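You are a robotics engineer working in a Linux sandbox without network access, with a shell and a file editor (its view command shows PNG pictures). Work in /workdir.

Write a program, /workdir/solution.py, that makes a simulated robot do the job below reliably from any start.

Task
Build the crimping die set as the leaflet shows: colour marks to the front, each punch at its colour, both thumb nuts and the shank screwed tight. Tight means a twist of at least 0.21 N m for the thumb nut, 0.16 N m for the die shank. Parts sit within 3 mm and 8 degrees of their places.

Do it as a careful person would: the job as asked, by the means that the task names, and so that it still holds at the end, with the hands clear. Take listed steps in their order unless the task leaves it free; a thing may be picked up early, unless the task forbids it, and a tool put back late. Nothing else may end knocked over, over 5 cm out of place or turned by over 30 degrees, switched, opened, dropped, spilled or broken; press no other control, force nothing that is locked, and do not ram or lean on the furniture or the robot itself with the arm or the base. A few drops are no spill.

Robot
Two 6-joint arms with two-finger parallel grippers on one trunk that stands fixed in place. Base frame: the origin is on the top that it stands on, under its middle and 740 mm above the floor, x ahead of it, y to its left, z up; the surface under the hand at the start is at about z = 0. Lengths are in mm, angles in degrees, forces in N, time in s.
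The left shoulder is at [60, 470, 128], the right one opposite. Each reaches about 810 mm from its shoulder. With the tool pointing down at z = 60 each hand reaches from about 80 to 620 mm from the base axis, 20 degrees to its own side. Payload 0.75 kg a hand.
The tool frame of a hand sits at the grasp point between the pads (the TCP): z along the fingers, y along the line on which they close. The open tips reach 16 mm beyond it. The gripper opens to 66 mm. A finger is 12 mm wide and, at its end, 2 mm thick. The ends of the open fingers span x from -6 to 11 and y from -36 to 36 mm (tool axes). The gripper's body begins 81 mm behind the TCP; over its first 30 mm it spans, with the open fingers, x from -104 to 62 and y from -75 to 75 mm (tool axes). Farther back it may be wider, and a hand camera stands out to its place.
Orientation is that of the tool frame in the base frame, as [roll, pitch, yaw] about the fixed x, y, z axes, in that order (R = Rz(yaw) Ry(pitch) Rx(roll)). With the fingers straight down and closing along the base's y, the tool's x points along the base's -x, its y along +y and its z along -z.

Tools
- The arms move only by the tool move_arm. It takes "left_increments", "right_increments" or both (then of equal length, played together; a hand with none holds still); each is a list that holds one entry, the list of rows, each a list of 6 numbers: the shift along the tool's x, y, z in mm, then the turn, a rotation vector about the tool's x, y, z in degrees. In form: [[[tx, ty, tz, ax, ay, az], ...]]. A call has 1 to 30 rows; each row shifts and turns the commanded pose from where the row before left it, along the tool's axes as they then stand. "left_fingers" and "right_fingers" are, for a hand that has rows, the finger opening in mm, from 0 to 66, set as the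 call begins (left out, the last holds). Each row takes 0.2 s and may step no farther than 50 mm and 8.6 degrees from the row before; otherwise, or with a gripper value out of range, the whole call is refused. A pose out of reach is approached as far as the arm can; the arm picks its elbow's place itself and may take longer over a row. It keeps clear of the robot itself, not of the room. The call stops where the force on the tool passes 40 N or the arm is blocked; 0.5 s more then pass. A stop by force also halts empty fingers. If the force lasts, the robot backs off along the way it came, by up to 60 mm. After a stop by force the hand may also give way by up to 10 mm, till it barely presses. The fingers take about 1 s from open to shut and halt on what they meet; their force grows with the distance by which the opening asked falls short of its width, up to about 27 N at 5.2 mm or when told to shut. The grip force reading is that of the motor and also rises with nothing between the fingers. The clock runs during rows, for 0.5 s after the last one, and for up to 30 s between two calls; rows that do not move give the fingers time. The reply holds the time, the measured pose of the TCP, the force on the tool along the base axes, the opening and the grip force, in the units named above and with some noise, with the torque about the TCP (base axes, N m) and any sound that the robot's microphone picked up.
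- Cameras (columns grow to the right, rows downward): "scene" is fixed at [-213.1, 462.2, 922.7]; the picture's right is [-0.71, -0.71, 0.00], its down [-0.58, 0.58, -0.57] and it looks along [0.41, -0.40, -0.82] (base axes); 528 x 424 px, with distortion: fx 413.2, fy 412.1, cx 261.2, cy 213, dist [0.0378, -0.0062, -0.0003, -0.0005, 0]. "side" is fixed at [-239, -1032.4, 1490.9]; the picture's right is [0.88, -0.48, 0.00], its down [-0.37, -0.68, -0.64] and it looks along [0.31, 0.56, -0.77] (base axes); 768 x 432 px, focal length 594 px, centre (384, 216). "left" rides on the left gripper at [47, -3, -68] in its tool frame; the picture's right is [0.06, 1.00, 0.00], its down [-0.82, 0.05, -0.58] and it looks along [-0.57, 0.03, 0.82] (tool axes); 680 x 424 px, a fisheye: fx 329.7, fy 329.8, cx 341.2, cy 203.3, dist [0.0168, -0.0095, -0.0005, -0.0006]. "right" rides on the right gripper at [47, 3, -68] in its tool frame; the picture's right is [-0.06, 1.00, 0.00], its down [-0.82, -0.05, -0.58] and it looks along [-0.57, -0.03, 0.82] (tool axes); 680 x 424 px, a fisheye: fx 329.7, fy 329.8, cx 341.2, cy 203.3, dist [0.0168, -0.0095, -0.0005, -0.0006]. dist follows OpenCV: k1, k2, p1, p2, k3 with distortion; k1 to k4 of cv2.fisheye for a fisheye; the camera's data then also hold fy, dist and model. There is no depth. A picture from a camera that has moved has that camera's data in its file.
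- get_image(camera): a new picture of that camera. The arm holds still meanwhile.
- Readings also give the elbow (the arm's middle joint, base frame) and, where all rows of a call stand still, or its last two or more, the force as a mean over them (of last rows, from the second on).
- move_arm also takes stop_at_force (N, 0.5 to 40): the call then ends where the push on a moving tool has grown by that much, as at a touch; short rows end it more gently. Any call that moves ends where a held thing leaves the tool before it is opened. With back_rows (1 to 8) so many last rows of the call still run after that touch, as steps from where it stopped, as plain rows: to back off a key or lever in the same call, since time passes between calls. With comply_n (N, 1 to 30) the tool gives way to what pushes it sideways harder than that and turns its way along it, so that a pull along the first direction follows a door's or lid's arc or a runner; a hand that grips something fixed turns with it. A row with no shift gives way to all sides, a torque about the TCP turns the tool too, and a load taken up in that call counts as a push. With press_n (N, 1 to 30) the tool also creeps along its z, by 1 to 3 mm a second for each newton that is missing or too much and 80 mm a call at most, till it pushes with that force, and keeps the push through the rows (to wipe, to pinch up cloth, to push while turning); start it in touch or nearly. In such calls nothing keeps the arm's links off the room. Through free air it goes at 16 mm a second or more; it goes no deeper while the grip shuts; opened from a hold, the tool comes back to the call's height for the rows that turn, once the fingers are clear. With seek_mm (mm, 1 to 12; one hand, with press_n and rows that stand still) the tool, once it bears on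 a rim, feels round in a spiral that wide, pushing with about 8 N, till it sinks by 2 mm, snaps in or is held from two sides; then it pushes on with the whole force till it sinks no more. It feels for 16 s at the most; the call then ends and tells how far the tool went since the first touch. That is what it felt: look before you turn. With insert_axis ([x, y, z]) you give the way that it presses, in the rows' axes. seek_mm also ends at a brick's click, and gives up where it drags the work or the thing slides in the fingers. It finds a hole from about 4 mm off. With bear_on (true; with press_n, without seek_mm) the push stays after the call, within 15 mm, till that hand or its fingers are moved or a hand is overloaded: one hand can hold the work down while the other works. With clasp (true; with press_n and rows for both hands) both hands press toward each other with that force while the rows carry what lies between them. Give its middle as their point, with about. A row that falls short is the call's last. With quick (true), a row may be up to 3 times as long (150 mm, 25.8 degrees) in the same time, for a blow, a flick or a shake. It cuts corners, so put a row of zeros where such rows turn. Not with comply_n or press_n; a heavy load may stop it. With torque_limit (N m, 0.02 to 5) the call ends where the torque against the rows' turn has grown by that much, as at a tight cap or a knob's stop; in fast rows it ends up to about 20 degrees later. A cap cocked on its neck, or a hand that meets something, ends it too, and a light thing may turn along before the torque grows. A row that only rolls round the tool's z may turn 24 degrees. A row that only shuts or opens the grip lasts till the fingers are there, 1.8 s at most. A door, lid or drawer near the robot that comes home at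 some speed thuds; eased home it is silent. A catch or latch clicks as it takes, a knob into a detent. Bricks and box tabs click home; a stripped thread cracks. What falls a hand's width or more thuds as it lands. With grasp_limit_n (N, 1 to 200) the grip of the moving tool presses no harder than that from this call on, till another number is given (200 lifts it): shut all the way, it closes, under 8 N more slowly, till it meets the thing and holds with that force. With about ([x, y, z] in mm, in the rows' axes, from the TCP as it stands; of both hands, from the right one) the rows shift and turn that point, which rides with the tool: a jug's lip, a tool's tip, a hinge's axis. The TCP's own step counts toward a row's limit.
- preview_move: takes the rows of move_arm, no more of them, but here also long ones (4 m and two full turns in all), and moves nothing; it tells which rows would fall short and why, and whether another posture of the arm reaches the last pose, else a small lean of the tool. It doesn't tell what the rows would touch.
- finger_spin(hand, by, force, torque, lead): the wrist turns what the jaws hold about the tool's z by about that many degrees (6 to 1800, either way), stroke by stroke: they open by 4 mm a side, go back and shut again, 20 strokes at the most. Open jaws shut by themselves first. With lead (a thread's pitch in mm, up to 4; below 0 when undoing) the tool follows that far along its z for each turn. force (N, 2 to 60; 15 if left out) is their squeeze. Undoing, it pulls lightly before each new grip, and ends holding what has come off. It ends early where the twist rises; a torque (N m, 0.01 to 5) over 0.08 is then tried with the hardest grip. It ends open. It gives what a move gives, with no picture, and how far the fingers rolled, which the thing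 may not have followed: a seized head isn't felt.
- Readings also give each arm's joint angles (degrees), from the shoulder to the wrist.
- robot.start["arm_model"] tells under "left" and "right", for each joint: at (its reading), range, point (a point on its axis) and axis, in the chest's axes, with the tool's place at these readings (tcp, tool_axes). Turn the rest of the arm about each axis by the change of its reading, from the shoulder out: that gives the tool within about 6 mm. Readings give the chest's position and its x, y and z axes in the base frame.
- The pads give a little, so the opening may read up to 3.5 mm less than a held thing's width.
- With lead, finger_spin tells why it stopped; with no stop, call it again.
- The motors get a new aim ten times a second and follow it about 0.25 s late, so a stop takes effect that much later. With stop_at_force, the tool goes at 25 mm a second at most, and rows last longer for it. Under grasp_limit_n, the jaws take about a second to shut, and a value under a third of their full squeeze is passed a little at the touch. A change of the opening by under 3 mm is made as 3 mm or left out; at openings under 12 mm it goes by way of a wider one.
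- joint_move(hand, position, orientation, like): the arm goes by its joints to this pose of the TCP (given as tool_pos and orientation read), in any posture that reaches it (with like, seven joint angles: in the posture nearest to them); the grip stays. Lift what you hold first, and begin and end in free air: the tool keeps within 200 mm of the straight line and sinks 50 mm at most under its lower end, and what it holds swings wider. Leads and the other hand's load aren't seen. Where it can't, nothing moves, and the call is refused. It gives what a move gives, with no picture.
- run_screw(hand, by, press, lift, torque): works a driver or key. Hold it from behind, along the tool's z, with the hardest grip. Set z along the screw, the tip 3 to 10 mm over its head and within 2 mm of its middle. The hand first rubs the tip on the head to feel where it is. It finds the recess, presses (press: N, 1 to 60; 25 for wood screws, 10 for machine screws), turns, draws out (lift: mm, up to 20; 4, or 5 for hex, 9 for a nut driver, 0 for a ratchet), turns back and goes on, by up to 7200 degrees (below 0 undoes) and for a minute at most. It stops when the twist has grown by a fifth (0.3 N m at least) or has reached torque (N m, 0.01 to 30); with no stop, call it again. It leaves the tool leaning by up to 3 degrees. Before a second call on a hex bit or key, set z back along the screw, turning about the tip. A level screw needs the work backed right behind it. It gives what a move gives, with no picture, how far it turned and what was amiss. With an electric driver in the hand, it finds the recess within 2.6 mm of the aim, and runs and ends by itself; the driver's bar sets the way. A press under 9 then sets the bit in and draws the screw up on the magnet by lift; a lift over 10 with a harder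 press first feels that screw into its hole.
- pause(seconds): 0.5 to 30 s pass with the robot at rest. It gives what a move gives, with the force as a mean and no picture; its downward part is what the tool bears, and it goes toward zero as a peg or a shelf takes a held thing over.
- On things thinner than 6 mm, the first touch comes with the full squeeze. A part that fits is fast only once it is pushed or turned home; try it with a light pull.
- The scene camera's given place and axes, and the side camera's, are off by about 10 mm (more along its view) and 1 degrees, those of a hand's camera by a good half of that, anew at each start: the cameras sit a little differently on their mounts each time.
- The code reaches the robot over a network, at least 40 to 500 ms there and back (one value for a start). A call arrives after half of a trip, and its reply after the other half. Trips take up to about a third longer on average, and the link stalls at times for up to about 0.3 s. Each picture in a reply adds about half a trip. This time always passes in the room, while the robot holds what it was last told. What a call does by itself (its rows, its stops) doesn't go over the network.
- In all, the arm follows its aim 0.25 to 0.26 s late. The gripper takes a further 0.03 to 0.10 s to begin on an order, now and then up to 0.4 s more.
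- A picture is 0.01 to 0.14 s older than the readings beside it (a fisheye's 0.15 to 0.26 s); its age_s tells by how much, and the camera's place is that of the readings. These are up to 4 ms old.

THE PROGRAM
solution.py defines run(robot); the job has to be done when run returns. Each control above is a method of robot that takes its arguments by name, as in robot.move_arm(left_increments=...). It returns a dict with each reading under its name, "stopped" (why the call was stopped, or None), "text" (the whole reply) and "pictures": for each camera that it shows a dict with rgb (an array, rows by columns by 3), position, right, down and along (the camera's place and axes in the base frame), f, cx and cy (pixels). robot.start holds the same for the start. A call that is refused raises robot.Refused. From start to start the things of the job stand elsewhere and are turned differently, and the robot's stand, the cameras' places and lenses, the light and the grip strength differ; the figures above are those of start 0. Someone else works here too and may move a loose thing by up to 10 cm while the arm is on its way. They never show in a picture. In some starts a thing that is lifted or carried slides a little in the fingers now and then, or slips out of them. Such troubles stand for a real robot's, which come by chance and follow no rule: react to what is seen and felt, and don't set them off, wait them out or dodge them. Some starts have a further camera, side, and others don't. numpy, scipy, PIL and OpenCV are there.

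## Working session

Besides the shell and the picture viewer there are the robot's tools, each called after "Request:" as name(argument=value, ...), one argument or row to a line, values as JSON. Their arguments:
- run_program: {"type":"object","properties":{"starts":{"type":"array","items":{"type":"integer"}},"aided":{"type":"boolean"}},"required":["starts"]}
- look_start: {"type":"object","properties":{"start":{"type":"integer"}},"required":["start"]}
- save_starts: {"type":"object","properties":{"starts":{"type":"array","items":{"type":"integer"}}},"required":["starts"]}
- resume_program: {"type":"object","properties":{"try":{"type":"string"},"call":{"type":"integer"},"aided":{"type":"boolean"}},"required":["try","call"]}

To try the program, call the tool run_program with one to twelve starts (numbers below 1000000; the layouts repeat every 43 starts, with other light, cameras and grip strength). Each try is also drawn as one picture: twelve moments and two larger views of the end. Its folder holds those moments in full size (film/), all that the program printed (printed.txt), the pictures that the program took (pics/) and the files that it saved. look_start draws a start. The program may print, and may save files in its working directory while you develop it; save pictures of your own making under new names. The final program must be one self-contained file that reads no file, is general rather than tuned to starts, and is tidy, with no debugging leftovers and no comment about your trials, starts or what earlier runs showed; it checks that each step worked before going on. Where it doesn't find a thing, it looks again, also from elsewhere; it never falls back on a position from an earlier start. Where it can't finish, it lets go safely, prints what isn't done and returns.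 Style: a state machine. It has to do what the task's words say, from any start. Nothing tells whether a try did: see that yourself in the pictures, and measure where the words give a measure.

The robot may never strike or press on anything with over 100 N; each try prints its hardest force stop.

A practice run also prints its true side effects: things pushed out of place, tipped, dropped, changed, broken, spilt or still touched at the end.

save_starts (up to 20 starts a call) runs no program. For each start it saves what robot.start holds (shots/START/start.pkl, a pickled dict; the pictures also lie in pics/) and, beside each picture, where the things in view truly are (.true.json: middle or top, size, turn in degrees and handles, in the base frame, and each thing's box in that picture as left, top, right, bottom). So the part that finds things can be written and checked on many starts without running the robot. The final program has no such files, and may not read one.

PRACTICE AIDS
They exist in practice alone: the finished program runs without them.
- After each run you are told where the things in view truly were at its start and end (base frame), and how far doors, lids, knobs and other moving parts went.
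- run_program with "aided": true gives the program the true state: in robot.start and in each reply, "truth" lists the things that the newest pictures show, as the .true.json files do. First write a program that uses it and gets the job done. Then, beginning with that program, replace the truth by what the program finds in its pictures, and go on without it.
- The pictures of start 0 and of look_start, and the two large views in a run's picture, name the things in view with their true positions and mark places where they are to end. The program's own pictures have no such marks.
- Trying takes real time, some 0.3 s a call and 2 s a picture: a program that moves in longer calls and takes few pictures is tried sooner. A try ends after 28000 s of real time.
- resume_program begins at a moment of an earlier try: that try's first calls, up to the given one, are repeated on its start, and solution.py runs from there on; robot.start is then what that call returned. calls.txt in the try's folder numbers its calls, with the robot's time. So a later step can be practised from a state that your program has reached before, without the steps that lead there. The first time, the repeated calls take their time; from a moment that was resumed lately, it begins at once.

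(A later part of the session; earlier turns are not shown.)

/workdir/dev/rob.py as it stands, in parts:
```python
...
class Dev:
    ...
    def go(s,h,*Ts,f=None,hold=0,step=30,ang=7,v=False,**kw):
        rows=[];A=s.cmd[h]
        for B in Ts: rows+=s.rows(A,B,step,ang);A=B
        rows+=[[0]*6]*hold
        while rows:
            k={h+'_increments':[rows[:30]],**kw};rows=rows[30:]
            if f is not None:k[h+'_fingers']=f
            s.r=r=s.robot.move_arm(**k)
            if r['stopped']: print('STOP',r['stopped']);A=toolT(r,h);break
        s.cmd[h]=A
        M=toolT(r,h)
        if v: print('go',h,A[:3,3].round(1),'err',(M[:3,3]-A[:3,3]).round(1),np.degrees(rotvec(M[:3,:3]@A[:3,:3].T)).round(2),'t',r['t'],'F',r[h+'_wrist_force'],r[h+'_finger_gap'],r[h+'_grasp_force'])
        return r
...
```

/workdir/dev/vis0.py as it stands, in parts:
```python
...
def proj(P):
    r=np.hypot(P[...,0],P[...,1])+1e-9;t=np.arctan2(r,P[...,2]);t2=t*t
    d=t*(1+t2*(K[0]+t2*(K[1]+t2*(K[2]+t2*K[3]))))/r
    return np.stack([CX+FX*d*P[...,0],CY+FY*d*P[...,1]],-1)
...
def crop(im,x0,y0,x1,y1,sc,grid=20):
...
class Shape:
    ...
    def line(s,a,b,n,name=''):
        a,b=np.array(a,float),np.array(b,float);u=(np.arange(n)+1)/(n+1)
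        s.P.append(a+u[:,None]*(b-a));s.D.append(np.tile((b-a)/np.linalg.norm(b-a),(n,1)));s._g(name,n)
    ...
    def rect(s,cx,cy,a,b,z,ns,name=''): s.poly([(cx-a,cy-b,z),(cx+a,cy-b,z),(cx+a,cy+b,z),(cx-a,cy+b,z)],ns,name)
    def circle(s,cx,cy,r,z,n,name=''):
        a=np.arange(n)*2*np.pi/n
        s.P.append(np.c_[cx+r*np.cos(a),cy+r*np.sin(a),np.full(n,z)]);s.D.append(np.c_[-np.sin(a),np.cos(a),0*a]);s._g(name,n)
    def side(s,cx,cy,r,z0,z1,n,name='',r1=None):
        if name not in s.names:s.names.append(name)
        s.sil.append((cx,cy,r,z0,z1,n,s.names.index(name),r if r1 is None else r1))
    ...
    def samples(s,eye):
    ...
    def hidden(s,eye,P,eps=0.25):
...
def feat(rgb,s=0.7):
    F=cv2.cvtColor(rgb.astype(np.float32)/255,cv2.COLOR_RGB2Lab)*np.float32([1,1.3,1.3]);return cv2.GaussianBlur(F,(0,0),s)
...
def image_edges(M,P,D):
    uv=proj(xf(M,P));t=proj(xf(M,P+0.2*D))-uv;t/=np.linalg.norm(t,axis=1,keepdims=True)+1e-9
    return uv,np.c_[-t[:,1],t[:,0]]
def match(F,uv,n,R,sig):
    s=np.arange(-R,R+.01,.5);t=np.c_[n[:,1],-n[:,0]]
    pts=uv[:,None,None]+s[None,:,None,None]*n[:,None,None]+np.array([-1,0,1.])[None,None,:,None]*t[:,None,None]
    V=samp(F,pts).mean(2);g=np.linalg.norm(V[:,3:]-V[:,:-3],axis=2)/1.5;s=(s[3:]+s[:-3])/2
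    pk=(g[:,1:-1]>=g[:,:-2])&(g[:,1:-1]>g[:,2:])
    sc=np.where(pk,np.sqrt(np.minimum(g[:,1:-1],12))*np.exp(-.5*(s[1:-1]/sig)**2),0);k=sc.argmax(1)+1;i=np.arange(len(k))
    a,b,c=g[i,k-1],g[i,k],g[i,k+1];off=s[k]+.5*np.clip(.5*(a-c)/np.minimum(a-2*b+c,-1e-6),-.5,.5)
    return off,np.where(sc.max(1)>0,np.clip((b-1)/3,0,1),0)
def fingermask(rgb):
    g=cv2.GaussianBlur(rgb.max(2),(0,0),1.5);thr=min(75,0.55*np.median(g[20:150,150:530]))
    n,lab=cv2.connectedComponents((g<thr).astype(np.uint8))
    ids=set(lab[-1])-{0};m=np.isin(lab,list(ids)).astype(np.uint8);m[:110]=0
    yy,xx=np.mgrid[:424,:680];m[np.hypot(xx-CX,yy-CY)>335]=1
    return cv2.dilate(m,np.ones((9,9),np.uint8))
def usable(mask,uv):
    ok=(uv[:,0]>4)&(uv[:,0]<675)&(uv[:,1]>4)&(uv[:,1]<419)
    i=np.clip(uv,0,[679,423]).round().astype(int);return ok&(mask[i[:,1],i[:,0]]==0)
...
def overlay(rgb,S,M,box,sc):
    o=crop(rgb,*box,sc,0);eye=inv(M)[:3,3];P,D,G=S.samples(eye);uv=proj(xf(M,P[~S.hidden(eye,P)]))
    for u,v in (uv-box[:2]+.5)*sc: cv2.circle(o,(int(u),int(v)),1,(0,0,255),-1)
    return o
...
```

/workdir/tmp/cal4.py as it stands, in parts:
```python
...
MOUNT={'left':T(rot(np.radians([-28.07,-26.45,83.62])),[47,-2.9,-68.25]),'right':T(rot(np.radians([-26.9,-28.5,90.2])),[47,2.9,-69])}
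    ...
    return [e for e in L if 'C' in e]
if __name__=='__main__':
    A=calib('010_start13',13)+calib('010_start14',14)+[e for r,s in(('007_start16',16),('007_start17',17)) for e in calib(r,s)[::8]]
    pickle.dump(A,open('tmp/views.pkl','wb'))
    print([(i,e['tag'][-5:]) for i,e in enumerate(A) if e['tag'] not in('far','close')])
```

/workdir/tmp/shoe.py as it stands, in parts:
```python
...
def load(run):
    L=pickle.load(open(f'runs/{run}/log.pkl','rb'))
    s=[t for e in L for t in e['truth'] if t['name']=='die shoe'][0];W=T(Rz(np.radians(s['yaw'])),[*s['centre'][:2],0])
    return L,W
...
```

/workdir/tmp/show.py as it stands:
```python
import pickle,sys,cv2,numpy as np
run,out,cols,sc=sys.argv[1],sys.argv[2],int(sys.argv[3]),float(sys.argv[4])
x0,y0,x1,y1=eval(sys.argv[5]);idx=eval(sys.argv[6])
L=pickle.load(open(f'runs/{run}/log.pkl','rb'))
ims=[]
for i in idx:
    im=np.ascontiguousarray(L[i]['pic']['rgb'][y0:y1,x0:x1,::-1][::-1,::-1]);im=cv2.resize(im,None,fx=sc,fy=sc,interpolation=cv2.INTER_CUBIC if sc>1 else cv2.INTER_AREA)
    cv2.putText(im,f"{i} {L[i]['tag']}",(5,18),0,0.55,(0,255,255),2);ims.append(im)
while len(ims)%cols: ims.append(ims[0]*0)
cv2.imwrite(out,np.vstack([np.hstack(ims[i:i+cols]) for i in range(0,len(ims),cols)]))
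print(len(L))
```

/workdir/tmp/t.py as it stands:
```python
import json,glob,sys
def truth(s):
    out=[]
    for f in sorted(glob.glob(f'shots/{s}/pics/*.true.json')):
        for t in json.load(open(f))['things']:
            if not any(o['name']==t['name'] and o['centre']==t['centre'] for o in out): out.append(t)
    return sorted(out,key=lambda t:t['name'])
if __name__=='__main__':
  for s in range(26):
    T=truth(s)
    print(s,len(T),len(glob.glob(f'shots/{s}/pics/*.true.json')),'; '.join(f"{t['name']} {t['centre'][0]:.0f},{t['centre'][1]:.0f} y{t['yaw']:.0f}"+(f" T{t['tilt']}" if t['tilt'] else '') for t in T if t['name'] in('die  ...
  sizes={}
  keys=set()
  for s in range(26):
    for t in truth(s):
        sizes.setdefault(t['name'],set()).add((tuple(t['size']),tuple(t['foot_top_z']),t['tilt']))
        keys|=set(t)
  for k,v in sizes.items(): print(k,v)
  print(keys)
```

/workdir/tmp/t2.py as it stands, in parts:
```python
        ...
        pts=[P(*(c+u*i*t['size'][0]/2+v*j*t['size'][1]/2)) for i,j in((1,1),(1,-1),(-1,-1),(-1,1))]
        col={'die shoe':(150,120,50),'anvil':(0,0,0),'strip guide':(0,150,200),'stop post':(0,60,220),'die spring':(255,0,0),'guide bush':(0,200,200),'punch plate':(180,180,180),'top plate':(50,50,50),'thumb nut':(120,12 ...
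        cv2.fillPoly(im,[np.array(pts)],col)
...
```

View /workdir/tmp/a.png

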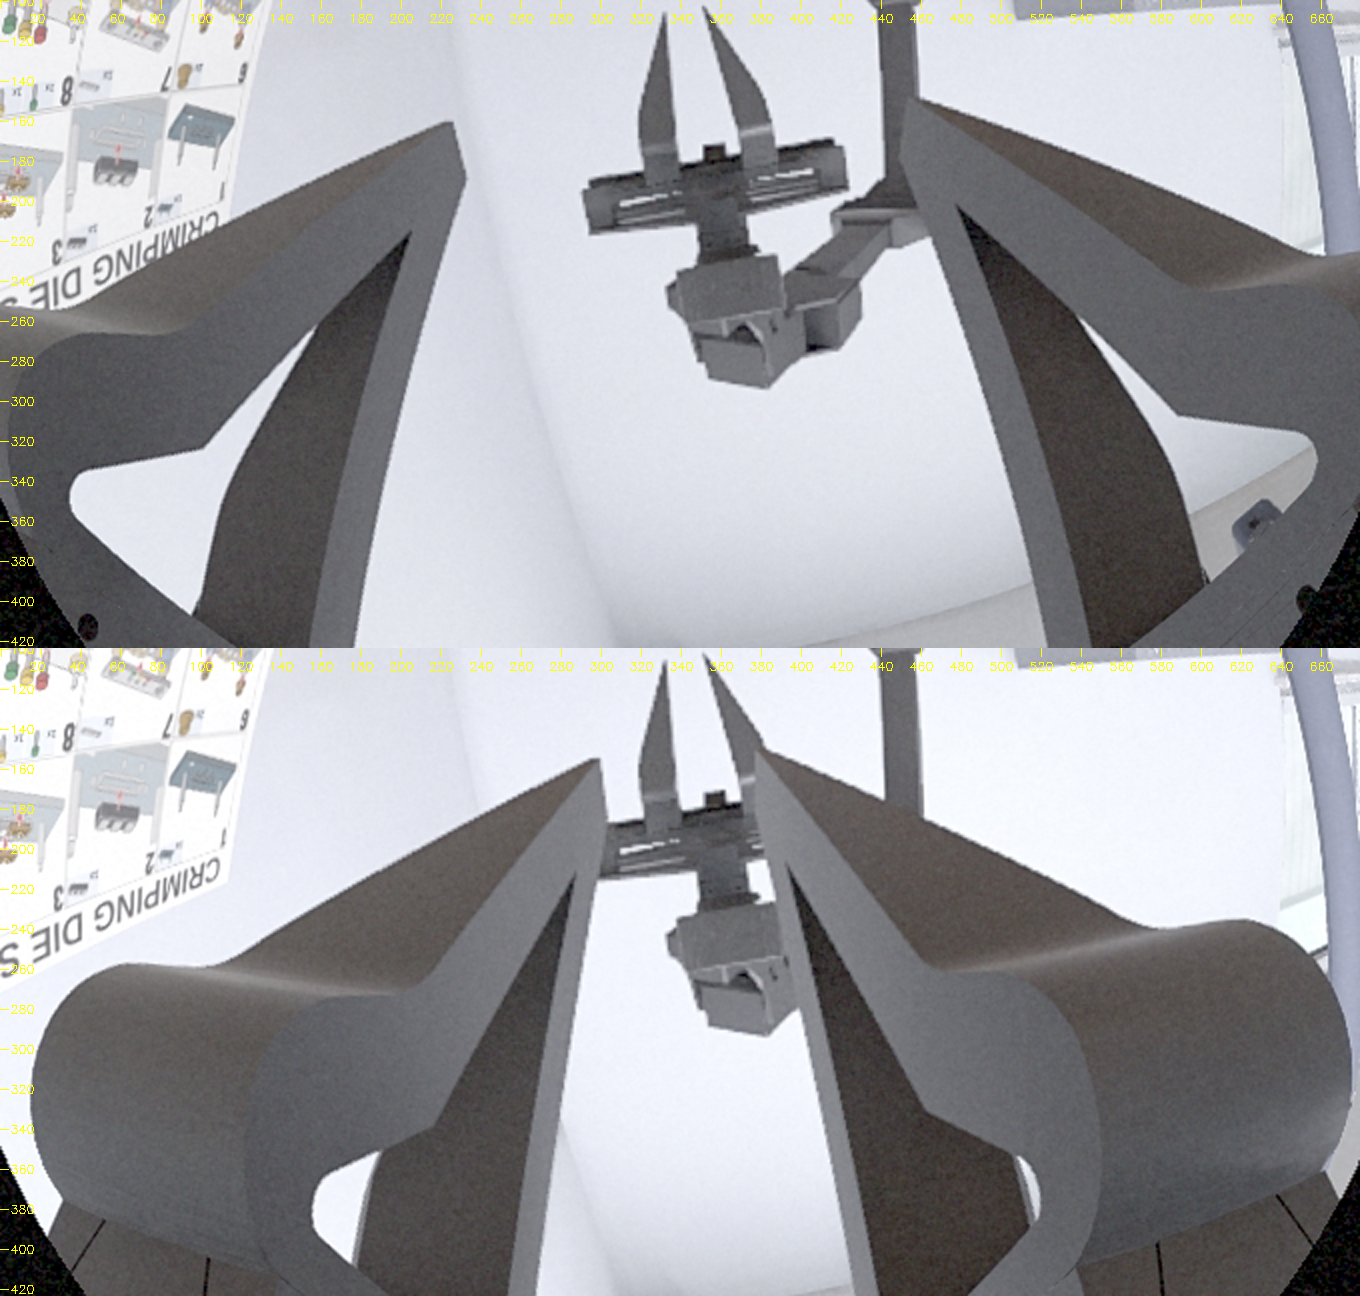

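View /workdir/tmp/b.png

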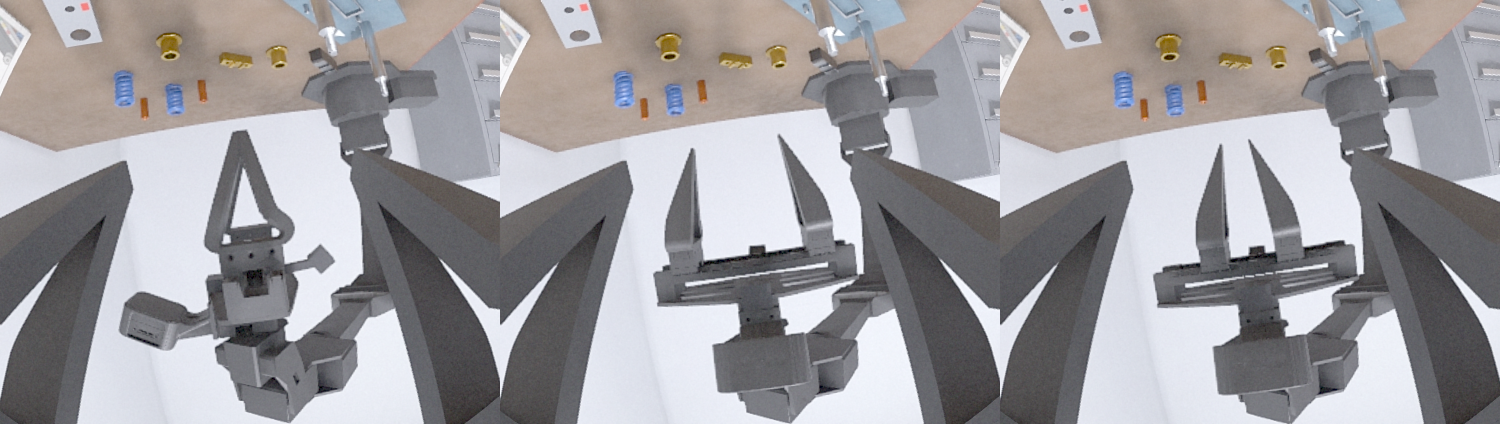

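```bash
cd /workdir; cat > tmp/fing.py <<'E'
import sys; sys.path.insert(0,'tmp')
from cal4 import *
A=pickle.load(open('tmp/views.pkl','rb'))
L=pickle.load(open('runs/006_start15/log.pkl','rb'))
V=[];X={}
for e in A:
    if e['tag']=='far' or e['s']>14:
        k=(e['s'],e['h']);X[k]=e['X'];V.append((k,e['r'][e['h']+'_finger_gap'],feat(e['pic']['rgb']),e['pic']['rgb']))
X[(15,'right')]=MOUNT['right']
for e in L[14:20]:V.append(((15,'right'),e['r']['right_finger_gap'],feat(e['pic']['rgb']),e['pic']['rgb']))
keys=list(X);print(keys,len(V))
for k in keys:print(k,X[k][:3,3])
d0=np.array([4,1,16, -4,0,16, 22,18, -20,0.])
def pts(d,gap):
    P=[];D=[]
    for s in(1,-1):
        f=lambda p:np.array([p[0],s*(gap/2+p[1]),p[2]])
        a,b,c,e=f(d[:3]),f(d[3:6]),f([d[6],d[7],-38]),f([d[8],d[9],-50])
        for p,q,u in((a,c,np.linspace(.05,.85,24)),(a,b,np.linspace(.25,.75,5)),(b,e,np.linspace(.05,.9,24))):
            P.append(p+u[:,None]*(q-p));D.append(np.tile((q-p)/np.linalg.norm(q-p),(len(u),1)))
    return np.vstack(P),np.vstack(D)
def cam(x,k):
    i=10+6*keys.index(k);return inv(T(None,x[i:i+3])@X[k]@T(rot(np.radians(x[i+3:i+6]))))
x=np.r_[d0,np.zeros(6*len(keys))]
for sig in(14,10,8,6,4,3,2,1.5,1.2,1.2):
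    obs=[]
    for k,g,F,_ in V:
        uv,n=image_edges(cam(x,k),*pts(x,g));off,w=match(F,uv,n,2*sig+1.5,sig);obs.append((uv+n*off[:,None],n,w*(uv[:,1]<418)))
    def res(x):
        r=[((proj(xf(cam(x,k),pts(x,g)[0]))-o[0])*o[1]).sum(1)*o[2]/sig for (k,g,_,_),o in zip(V,obs)]
        pr=np.concatenate([x[10+6*i:16+6*i]*([.02]*3+[1]*3 if k[0]==15 else [.7]*3+[2]*3) for i,k in enumerate(keys)])
        return np.r_[np.concatenate(r),pr,(x[:10]-d0)*.05,(x[2]-x[5])*3]
    so=least_squares(res,x,loss='soft_l1',f_scale=.5,max_nfev=6);x=so.x
    print(sig,x[:10],np.median(abs(so.fun))*sig)
for i,k in enumerate(keys):print(k,x[10+6*i:16+6*i])
ims=[]
for k,g,F,rgb in (V[0],V[9],V[-6],V[-2]):
    o=crop((255*(rgb/255.)**.5).astype(np.uint8),0,100,680,424,1.2,0)
    for u,v in (proj(xf(cam(x,k),pts(x,g)[0]))-[0,100]+.5)*1.2:cv2.circle(o,(int(u),int(v)),1,(0,0,255),-1)
    ims.append(o)
cv2.imwrite('tmp/a.png',np.vstack([np.hstack(ims[:2]),np.hstack(ims[2:])]))
E
time python tmp/fing.py
```

```text
[(13, 'right'), (13, 'left'), (14, 'right'), (16, 'right'), (16, 'left'), (17, 'right'), (17, 'left'), (15, 'right')] 56
(13, 'right') [ 44.39   2.77 -66.67]
(13, 'left') [ 51.49  -2.56 -72.29]
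(14, 'right') [ 36.5    1.96 -65.61]
(16, 'right') [ 51.13   3.62 -67.94]
(16, 'left') [ 56.46  -2.   -67.51]
(17, 'right') [ 48.97   5.14 -70.09]
(17, 'left') [ 39.98  -3.99 -60.28]
(15, 'right') [ 47.    2.9 -69. ]
14 [  7.62   0.88  17.18  -2.5    0.49  15.87  20.8   20.44 -21.24   3.77] 0.7634671037236378
10 [  9.62  -0.26  14.45  -0.87  -0.26  15.17  18.85  26.9  -24.8    6.34] 0.2563149935201561
8 [  9.2    0.01  15.33  -0.99  -0.23  14.97  18.81  26.69 -24.97   6.56] 0.1802153494235005
6 [  8.99   0.14  15.67  -1.15  -0.17  15.6   18.96  26.11 -25.06   6.56] 0.15479536276579667
4 [  8.98   0.13  15.74  -1.15  -0.17  15.5   18.97  26.07 -25.09   6.58] 0.13908535753643966
3 [  8.9    0.16  15.96  -1.14  -0.18  15.34  18.99  25.99 -25.13   6.6 ] 0.13438986575659706
2 [  8.81   0.2   16.21  -1.14  -0.18  15.17  19.02  25.91 -25.17   6.62] 0.1291747050833746
1.5 [  8.77   0.22  16.3   -1.13  -0.19  15.1   19.03  25.88 -25.19   6.62] 0.12789490329862746
1.2 [  8.74   0.23  16.35  -1.13  -0.19  15.08  19.03  25.86 -25.19   6.63] 0.12452670772172407
1.2 [  8.74   0.23  16.36  -1.14  -0.19  15.07  19.03  25.86 -25.18   6.62] 0.12471326803887646
(13, 'right') [-0.35  0.9   0.26  0.08 -0.73  0.84]
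(13, 'left') [-0.08 -0.79 -0.66 -0.12  0.39 -0.39]
(14, 'right') [-0.36  1.38  2.68  0.13 -0.52  0.37]
(16, 'right') [ 0.35 -0.26 -0.51 -0.07  0.17 -0.59]
(16, 'left') [ 0.42 -0.27 -1.16 -0.18  0.06  0.01]
(17, 'right') [ 0.08  0.19  0.09 -0.01 -0.25  0.08]
(17, 'left') [-0.04 -0.7   0.58  0.04  0.41 -0.29]
(15, 'right') [ 1.52  0.01  1.62  0.42  0.2  -0.08]
real	0m35.707s
user	0m35.569s
sys	0m0.647s
```

View /workdir/tmp/a.png

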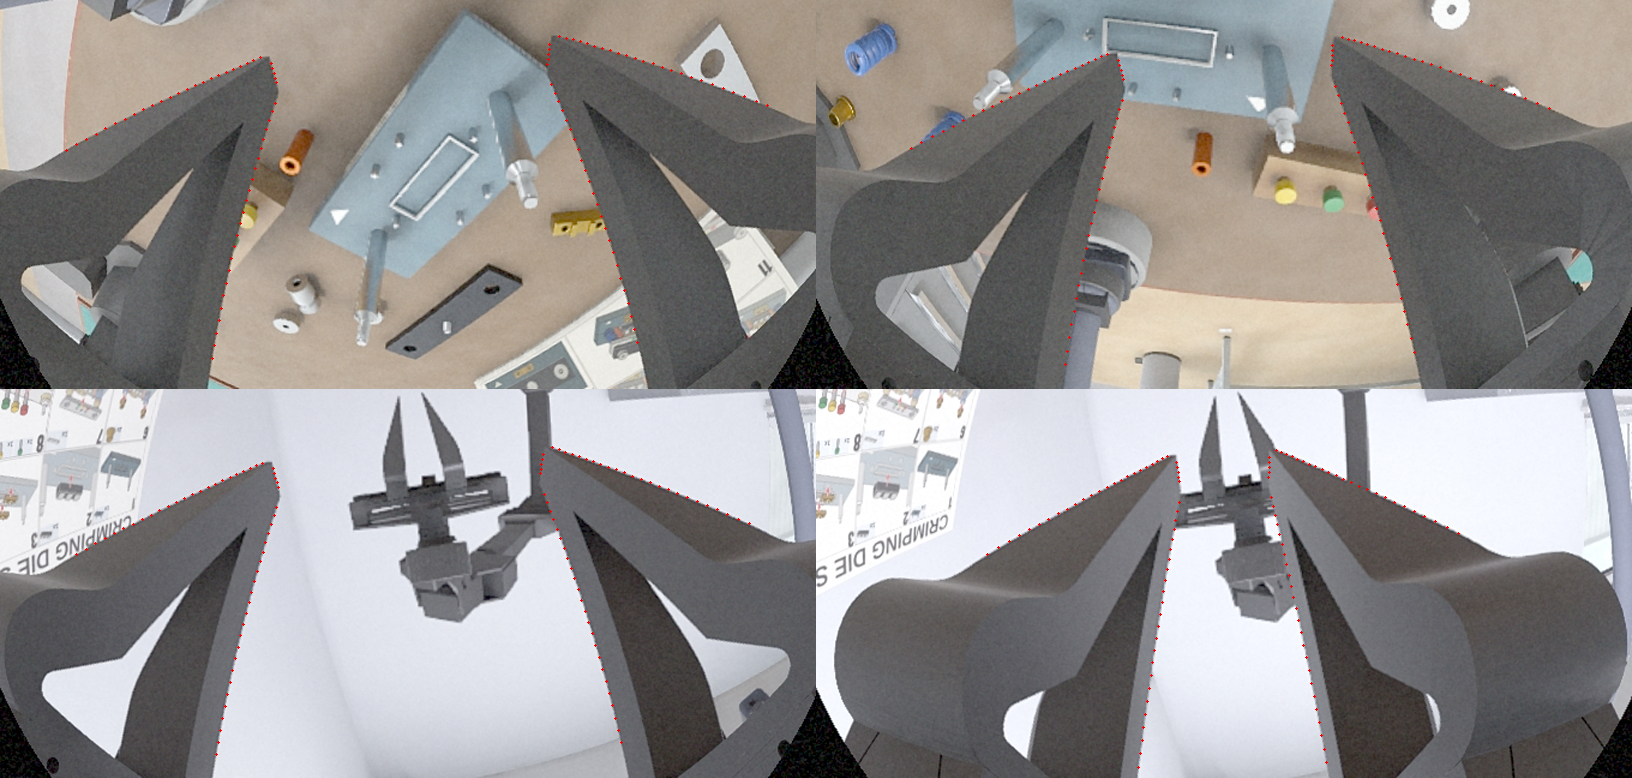

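```bash
cd /workdir; cat > tmp/z.py <<'E'
import sys; sys.path.insert(0,'tmp')
from cal4 import *
A=pickle.load(open('tmp/views.pkl','rb'))
ims=[]
def add(i,p,w=48):
    e=A[i];u,v=proj(xf(inv(e['C']),np.array(p,float))).round().astype(int)
    im=cv2.copyMakeBorder(e['pic']['rgb'],100,100,100,100,0)[v+100-w:v+100+w,u+100-w:u+100+w,::-1][::-1,::-1]
    im=cv2.resize((255*(im/255.)**.7).astype(np.uint8),(260,260),interpolation=cv2.INTER_CUBIC);cv2.putText(im,str(i),(5,18),0,0.55,(0,255,255),2);ims.append(im)
def tr(s,n,e):
    c=[t for t in truth(s) if t['name']==n];return min(c,key=lambda t:np.linalg.norm(proj(xf(inv(e['C']),np.array(t['centre'])))-[340,170]))
if __name__=='__main__':
  for i in [15,16,39,40,42,43,47,52,53,67,68,70,71,21,22,18,19,74]:
    e=A[i];t=tr(e['s'],e['tag'],e);add(i,t['centre'],{'anvil':90,'strip guide':70,'die spring':70}.get(e['tag'],48))
  cv2.imwrite('tmp/a.png',np.vstack([np.hstack(ims[i:i+6]) for i in range(0,18,6)]))
E
python tmp/z.py
```

```text
(no output)
```

View /workdir/tmp/a.png

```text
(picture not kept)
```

```bash
cd /workdir; cat > tmp/dims.py <<'E'
import sys; sys.path.insert(0,'tmp')
from z import *
def lathe(S,r,z0,z1,n=5,top=True,bot=True,x=0,m=20):
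    S.side(x,0,r,z0,z1,n,'s');S.cyl(x,0,r,z0,z1)
    if top:S.circle(x,0,r,z1,m,'t')
    if bot:S.circle(x,0,r,z0,m,'b')
def block(S,a,b,z0,z1,ns,x=0,y=0,bot=True):
    S.rect(x,y,a,b,z1,ns,'t');S.box(x,y,a,b,z0,z1)
    if bot:
        S.rect(x,y,a,b,z0,ns,'b')
        for i in(-1,1):
            for j in(-1,1):S.line((x+i*a,y+j*b,z0),(x+i*a,y+j*b,z1),3,'c')
def nut(S,d): lathe(S,d.r,d.z0,d.h,3);S.circle(0,0,d.ri,d.h,12,'i')
def anvil(S,d):
    block(S,d.a,d.b,0,d.h,(14,5))
    for x in(-d.p,0,d.p):block(S,d.pa,d.pb,d.h,d.ph,(4,),x,bot=False)
def spring(S,d): S.side(0,0,d.r,2,d.h-3,14,'s');S.cyl(0,0,d.r,0,d.h);S.circle(0,0,d.rt,d.h,20,'t');S.circle(0,0,d.rt,d.z0,20,'b');S.circle(0,0,d.ri,d.h,16,'i')
def bush(S,d): lathe(S,d.R,0,d.f,1);lathe(S,d.r,d.f,d.h,7,bot=False);S.circle(0,0,d.ri,d.h,16,'i')
def post(S,d): lathe(S,d.r,0,d.h,12);S.circle(0,0,d.ri,d.h-1,12,'i')
def punch(S,d): lathe(S,d.r,d.z0,d.h,4);S.side(0,0,d.rs,d.z0-18,d.z0,6,'sh')
def guide(S,d):
    block(S,d.a,d.b,0,d.h,(14,4))
    for x in(-1,1):S.circle(x*d.p,0,d.ri,d.h,10,'i');block(S,d.ra,d.b,d.h,d.rh,(1,3),x*d.rp,bot=False)
def top(S,d):
    block(S,d.a,d.b,0,d.h,(30,10));lathe(S,d.sr,d.h,d.sh,3,top=False,m=8);S.circle(0,0,d.sr-1,d.sh+1,8,'tip')
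    for x in(-1,1):S.circle(x*d.p,0,d.ri,d.h,16,'i')
def plate(S,d):
    block(S,d.a,d.b,0,d.h,(30,10))
    for x in(-1,1):S.circle(x*d.p,0,d.ri,d.h,16,'i')
    for x in(-1,0,1):S.circle(x*d.q,d.qy,d.qr,d.h,10,'q');S.rect(x*d.q,d.my,d.ma,d.mb,d.h,(3,2),'m')
J={'nut':(nut,dict(r=14.7,z0=5,h=16,ri=3.7),[14,15,16]),'anvil':(anvil,dict(a=35,b=10,h=22,p=24,pa=7,pb=9,ph=24),[38,39,40]),
'spring':(spring,dict(r=14.5,h=48,rt=14.5,z0=2,ri=9),[41,42,43]),'bush':(bush,dict(R=15.5,f=3,r=11,h=27,ri=8.3),[47]),'post':(post,dict(r=7,h=40,ri=3.3),[51,52,53]),
'punch':(punch,dict(r=8.5,z0=34,h=44,rs=4.5),[66,67,68]),'punch2':(punch,dict(r=8.5,z0=38,h=48,rs=4.5),[20,21,22]),'guide':(guide,dict(a=26,b=7,h=15,p=16,ri=3.3,ra=1.5,rp=8.5,rh=19),[69,70,71]),
'top':(top,dict(a=98,b=23,h=10,sr=4,sh=21,p=76,ri=8.4),[17,18,19]),'plate':(plate,dict(a=98,b=23,h=12,p=76,ri=11.5,q=22,qy=0,qr=5,my=-15,ma=7,mb=4),[48,49,50])}
ims=[]
for name in sys.argv[1:] or J:
    fn,d0,idx=J[name];ks=list(d0);nk=len(ks);e=A[idx[0]];t=tr(e['s'],e['tag'],e)
    def build(x):
        S=Shape();fn(S,type('D',(),dict(zip(ks,x))));return S
    W0=T(Rz(np.radians(t['yaw'])),[*t['centre'][:2],0])
    def pose(x,j):
        o=nk+3+6*j;return inv(A[idx[j]]['C'])@W0@T(Rz(np.radians(x[nk+2])),[x[nk],x[nk+1],0])@T(rot(np.radians(x[o+3:o+6])),x[o:o+3])
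    x0=np.r_[list(d0.values()),np.zeros(3+6*len(idx))];x=x0.copy();Fs=[(feat(A[i]['pic']['rgb']),fingermask(A[i]['pic']['rgb']) if name not in('top','anvil') else np.zeros((424,680),np.uint8)) for i in idx]
    for sig in(6,5,4,3,3,2,2,1.5,1.2,1.2):
        obs=[];S=build(x)
        for j,(F,mk) in enumerate(Fs):
            M=pose(x,j);eye=inv(M)[:3,3];P,D,G=S.samples(eye);uv,n=image_edges(M,P,D);off,w=match(F,uv,n,2*sig+1.5,sig);obs.append((uv+n*off[:,None],n,w*(usable(mk,uv)&~S.hidden(eye,P))))
        def res(x):
            S=build(x);r=[]
            for j,o in enumerate(obs):
                M=pose(x,j);r.append(((proj(xf(M,S.samples(inv(M)[:3,3])[0]))-o[0])*o[1]).sum(1)*o[2]/sig)
            return np.r_[np.concatenate(r),(x-x0)[:nk]*(.1 if sig<3.5 else 3),x[nk:nk+3]*.01,x[nk+3:]*np.tile([1,1,1,2,2,2],len(idx))]
        x=least_squares(res,x,loss='soft_l1',f_scale=.4,max_nfev=5).x
    print(name,' '.join(f'{k}={v:.2f}' for k,v in zip(ks,x)),x[nk:nk+3],x[nk+3:].reshape(-1,6)[:,:3].round(1).tolist())
    for j in range(len(idx))[:2]:
        M=pose(x,j);u,v=proj(xf(M,np.array([0,0,15.]))).astype(int);w=130 if name in('top','plate') else 65;u=np.clip(u,w,680-w);v=np.clip(v,w,424-w)
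        ims.append(overlay(A[idx[j]]['pic']['rgb'],build(x),M,np.array([u-w,v-w,u+w,v+w]),130/w)[::-1,::-1])
while len(ims)%5:ims.append(ims[0]*0)
cv2.imwrite('tmp/a.png',np.vstack([np.hstack(ims[i:i+5]) for i in range(0,len(ims),5)]))
E
time python tmp/dims.py
```

```text
nut r=15.79 z0=3.70 h=14.62 ri=4.25 [-0.41  0.22 -6.12] [[0.1, -0.0, -0.1], [-0.1, 0.0, 0.0], [0.0, 0.0, 0.0]]
anvil a=35.10 b=10.02 h=19.50 p=24.11 pa=7.04 pb=10.03 ph=22.58 [ 0.49 -0.66 -0.25] [[-0.1, 0.4, 0.4], [-0.3, -0.5, -0.1], [0.6, 0.0, 0.8]]
spring r=15.10 h=46.51 rt=15.49 z0=-0.04 ri=7.79 [-1.77 -1.19 -1.37] [[-0.2, -0.1, 0.7], [-0.2, 0.1, -0.2], [1.3, 0.0, -0.2]]
bush R=16.63 f=3.73 r=11.69 h=26.57 ri=7.58 [-2.89 -2.19 -1.71] [[-0.0, -0.0, 0.0]]
post r=7.20 h=39.03 ri=3.30 [ 2.22 -1.35  4.17] [[0.2, -0.1, 0.3], [-0.2, -0.5, -0.6], [0.0, 1.5, -1.0]]
punch r=8.53 z0=31.74 h=41.69 rs=4.59 [-0.51  1.08 -1.59] [[0.6, -0.3, 0.3], [-0.2, 0.0, 0.1], [-0.2, 0.3, -0.5]]
punch2 r=8.49 z0=36.44 h=46.29 rs=4.63 [-0.54 -0.54  0.32] [[-0.1, -0.0, -0.1], [0.1, -0.0, 0.2], [-0.0, 0.0, -0.1]]
guide a=25.93 b=7.03 h=14.28 p=15.97 ri=3.25 ra=2.53 rp=8.51 rh=18.30 [0.95 0.21 0.11] [[0.6, 0.7, -0.0], [-1.1, 0.0, -0.4], [0.0, -1.0, -1.2]]
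top a=97.93 b=22.89 h=9.13 sr=3.93 sh=20.68 p=76.06 ri=8.50 [-0.27  0.45 -0.06] [[0.2, -0.4, -0.1], [0.2, 0.1, -0.2], [-0.8, 0.3, -0.3]]
plate a=98.06 b=23.10 h=11.18 p=75.86 ri=12.14 q=24.03 qy=-0.02 qr=4.99 my=-16.48 ma=6.68 mb=3.93 [-1.48 -0.08 -0.52] [[0.2, 0.0, -0.4], [0.1, 0.6, -0.7], [-0.3, -1.2, 0.0]]
real	0m10.285s
user	0m14.042s
sys	0m0.454s
```

View /workdir/tmp/a.png

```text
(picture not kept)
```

```bash
cd /workdir; cat > tmp/z2.py <<'E'
import sys; sys.path.insert(0,'tmp')
from z import *
def ortho(e,c,z,w,sc,yaw=0):
    g=np.arange(-w,w,1/sc);X,Y=np.meshgrid(g,-g);P=xf(T(Rz(np.radians(yaw)),[*c,z]),np.stack([X,Y,0*X],-1));uv=proj(xf(inv(e['C']),P)).astype(np.float32)
    o=cv2.remap((255*(e['pic']['rgb'][...,::-1]/255.)**.7).astype(np.uint8),uv,None,cv2.INTER_CUBIC);st=5 if w<40 else 10
    for x in range(-w//st*st+st,w,st):
        k=int((x+w)*sc);cv2.line(o,(k,0),(k,6),(0,255,255));cv2.line(o,(0,k),(6,k),(0,255,255))
        if x%(2*st)==0:cv2.putText(o,str(x),(k-10,18),0,.35,(0,255,255));cv2.putText(o,str(-x),(8,k+4),0,.35,(0,255,255))
    return o
def hit(e,uv,z):
    d=e['C'][:3,:3]@ray(uv);return (e['C'][:3,3]+d*(z-e['C'][2,3])/d[2])[:2]
if __name__=='__main__':
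  c=hit(A[23],(540-137,330-140),11);c2=hit(A[77],(540-185,330-200),10);t=tr(13,'trim punch',A[20])
  r=[t['centre'] for t in truth(13) if 'punch' in t['name'] and 'plate' not in t['name']];print(r)
  yaw=np.degrees(np.arctan2(*(np.array(r[0])-r[2])[1::-1]))
  ims=[ortho(A[23],c,11,30,6.5),ortho(A[24],c,11,30,6.5),ortho(A[77],c2,10,30,6.5),ortho(A[76],c2,10,30,6.5)]+[ortho(A[i],t['centre'][:2],z,78,2.5,yaw) for i,z in((20,32),(21,32),(22,32),(12,32))]
  cv2.imwrite('tmp/a.png',np.vstack([np.hstack(ims[:4]),np.hstack(ims[4:])]))
E
python tmp/z2.py; python tmp/show.py 006_start15 tmp/b.png 6 1.3 240,90,440,290 "[5,6,7,8,9,10]"
```

```text
[[135.0, -158.0, 26.0], [131.0, -200.0, 26.0], [127.0, -242.0, 26.0]]
21
```

View /workdir/tmp/a.png

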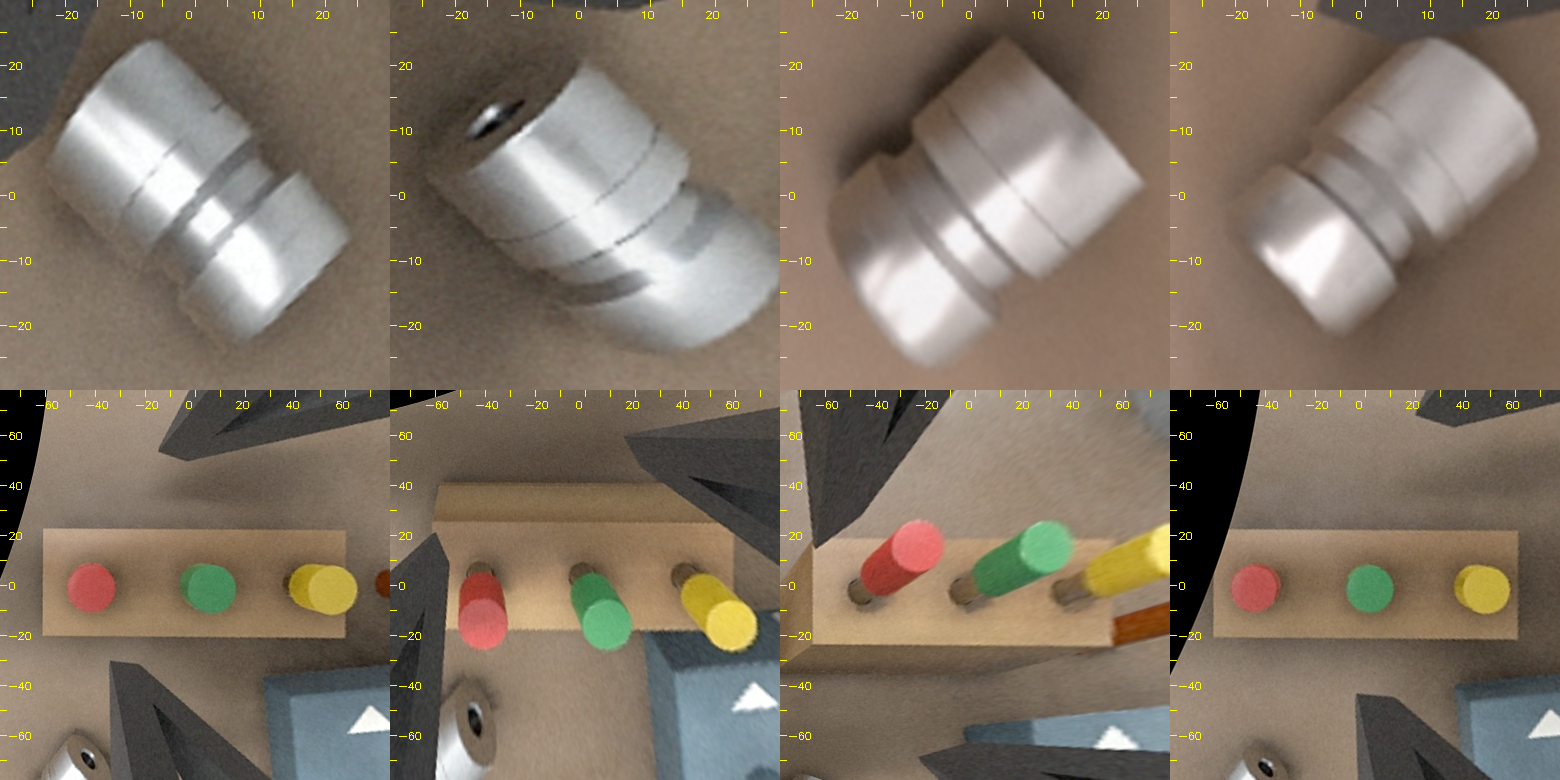

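View /workdir/tmp/b.png

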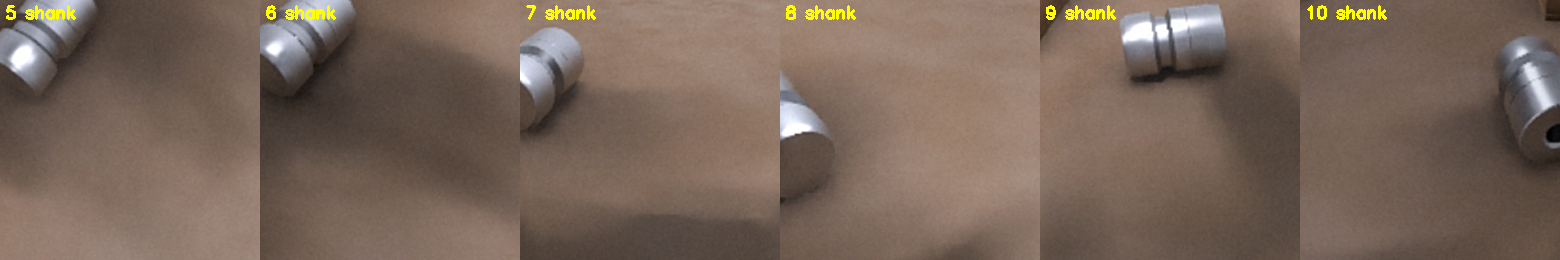

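```bash
cd /workdir; python - <<'E'
s=open('tmp/dims.py').read()
s=s.replace("from z import *","from z2 import *")
s=s.replace("ims=[]\nfor name","""def shank(S,d):
    lathe(S,d.r,0,d.a,7);S.side(0,0,d.g,d.a+2.5,d.b-2.5,2,'g');S.cyl(0,0,d.g,d.a,d.b);lathe(S,d.r2,d.b,d.c,4,top=False);S.circle(0,0,d.t,d.h,20,'e');S.cyl(0,0,d.t,d.c,d.h);S.circle(0,0,d.ri,0,10,'i')
sd=dict(r=13.5,a=22,g=10.5,b=29,r2=13.5,c=37,t=11.5,h=40,ri=4.5)
J['shank']=(shank,sd,[23,24,25]);J['shank2']=(shank,sd,[77,76])
ims=[]
for name""")
s=s.replace("t=tr(e['s'],e['tag'],e)","t=None if 'shank' in name else tr(e['s'],e['tag'],e)")
s=s.replace("    W0=T(Rz(np.radians(t['yaw'])),[*t['centre'][:2],0])","""    Q=np.eye(4)
    if t is None:
        c=hit(A[23],(403,190),11)+[-.5,.5] if name=='shank' else hit(A[77],(355,130),10)+[1.5,-1];t=dict(yaw=-47 if name=='shank' else -132,centre=c);Q=T(Ry(np.pi/2),[-20,0,12 if name=='shank' else 11])
    W0=T(Rz(np.radians(t['yaw'])),[*t['centre'][:2],0])""")
s=s.replace("x[o:o+3])\n","x[o:o+3])@Q\n")
open('tmp/dims.py','w').write(s)
E
python tmp/dims.py shank shank2
```

```text
shank r=12.95 a=19.62 g=10.45 b=27.56 r2=12.94 c=37.04 t=11.42 h=39.71 ri=3.25 [ 2.97 -1.25  3.45] [[-0.1, 0.1, -0.0], [-0.1, 0.2, -0.2], [0.3, -0.4, -0.5]]
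shank2 r=12.93 a=20.20 g=10.56 b=28.11 r2=12.89 c=37.05 t=11.24 h=40.18 ri=10.45 [-0.44 -2.96 -4.23] [[0.3, 0.1, -0.0], [-0.3, -0.1, 0.2]]
```

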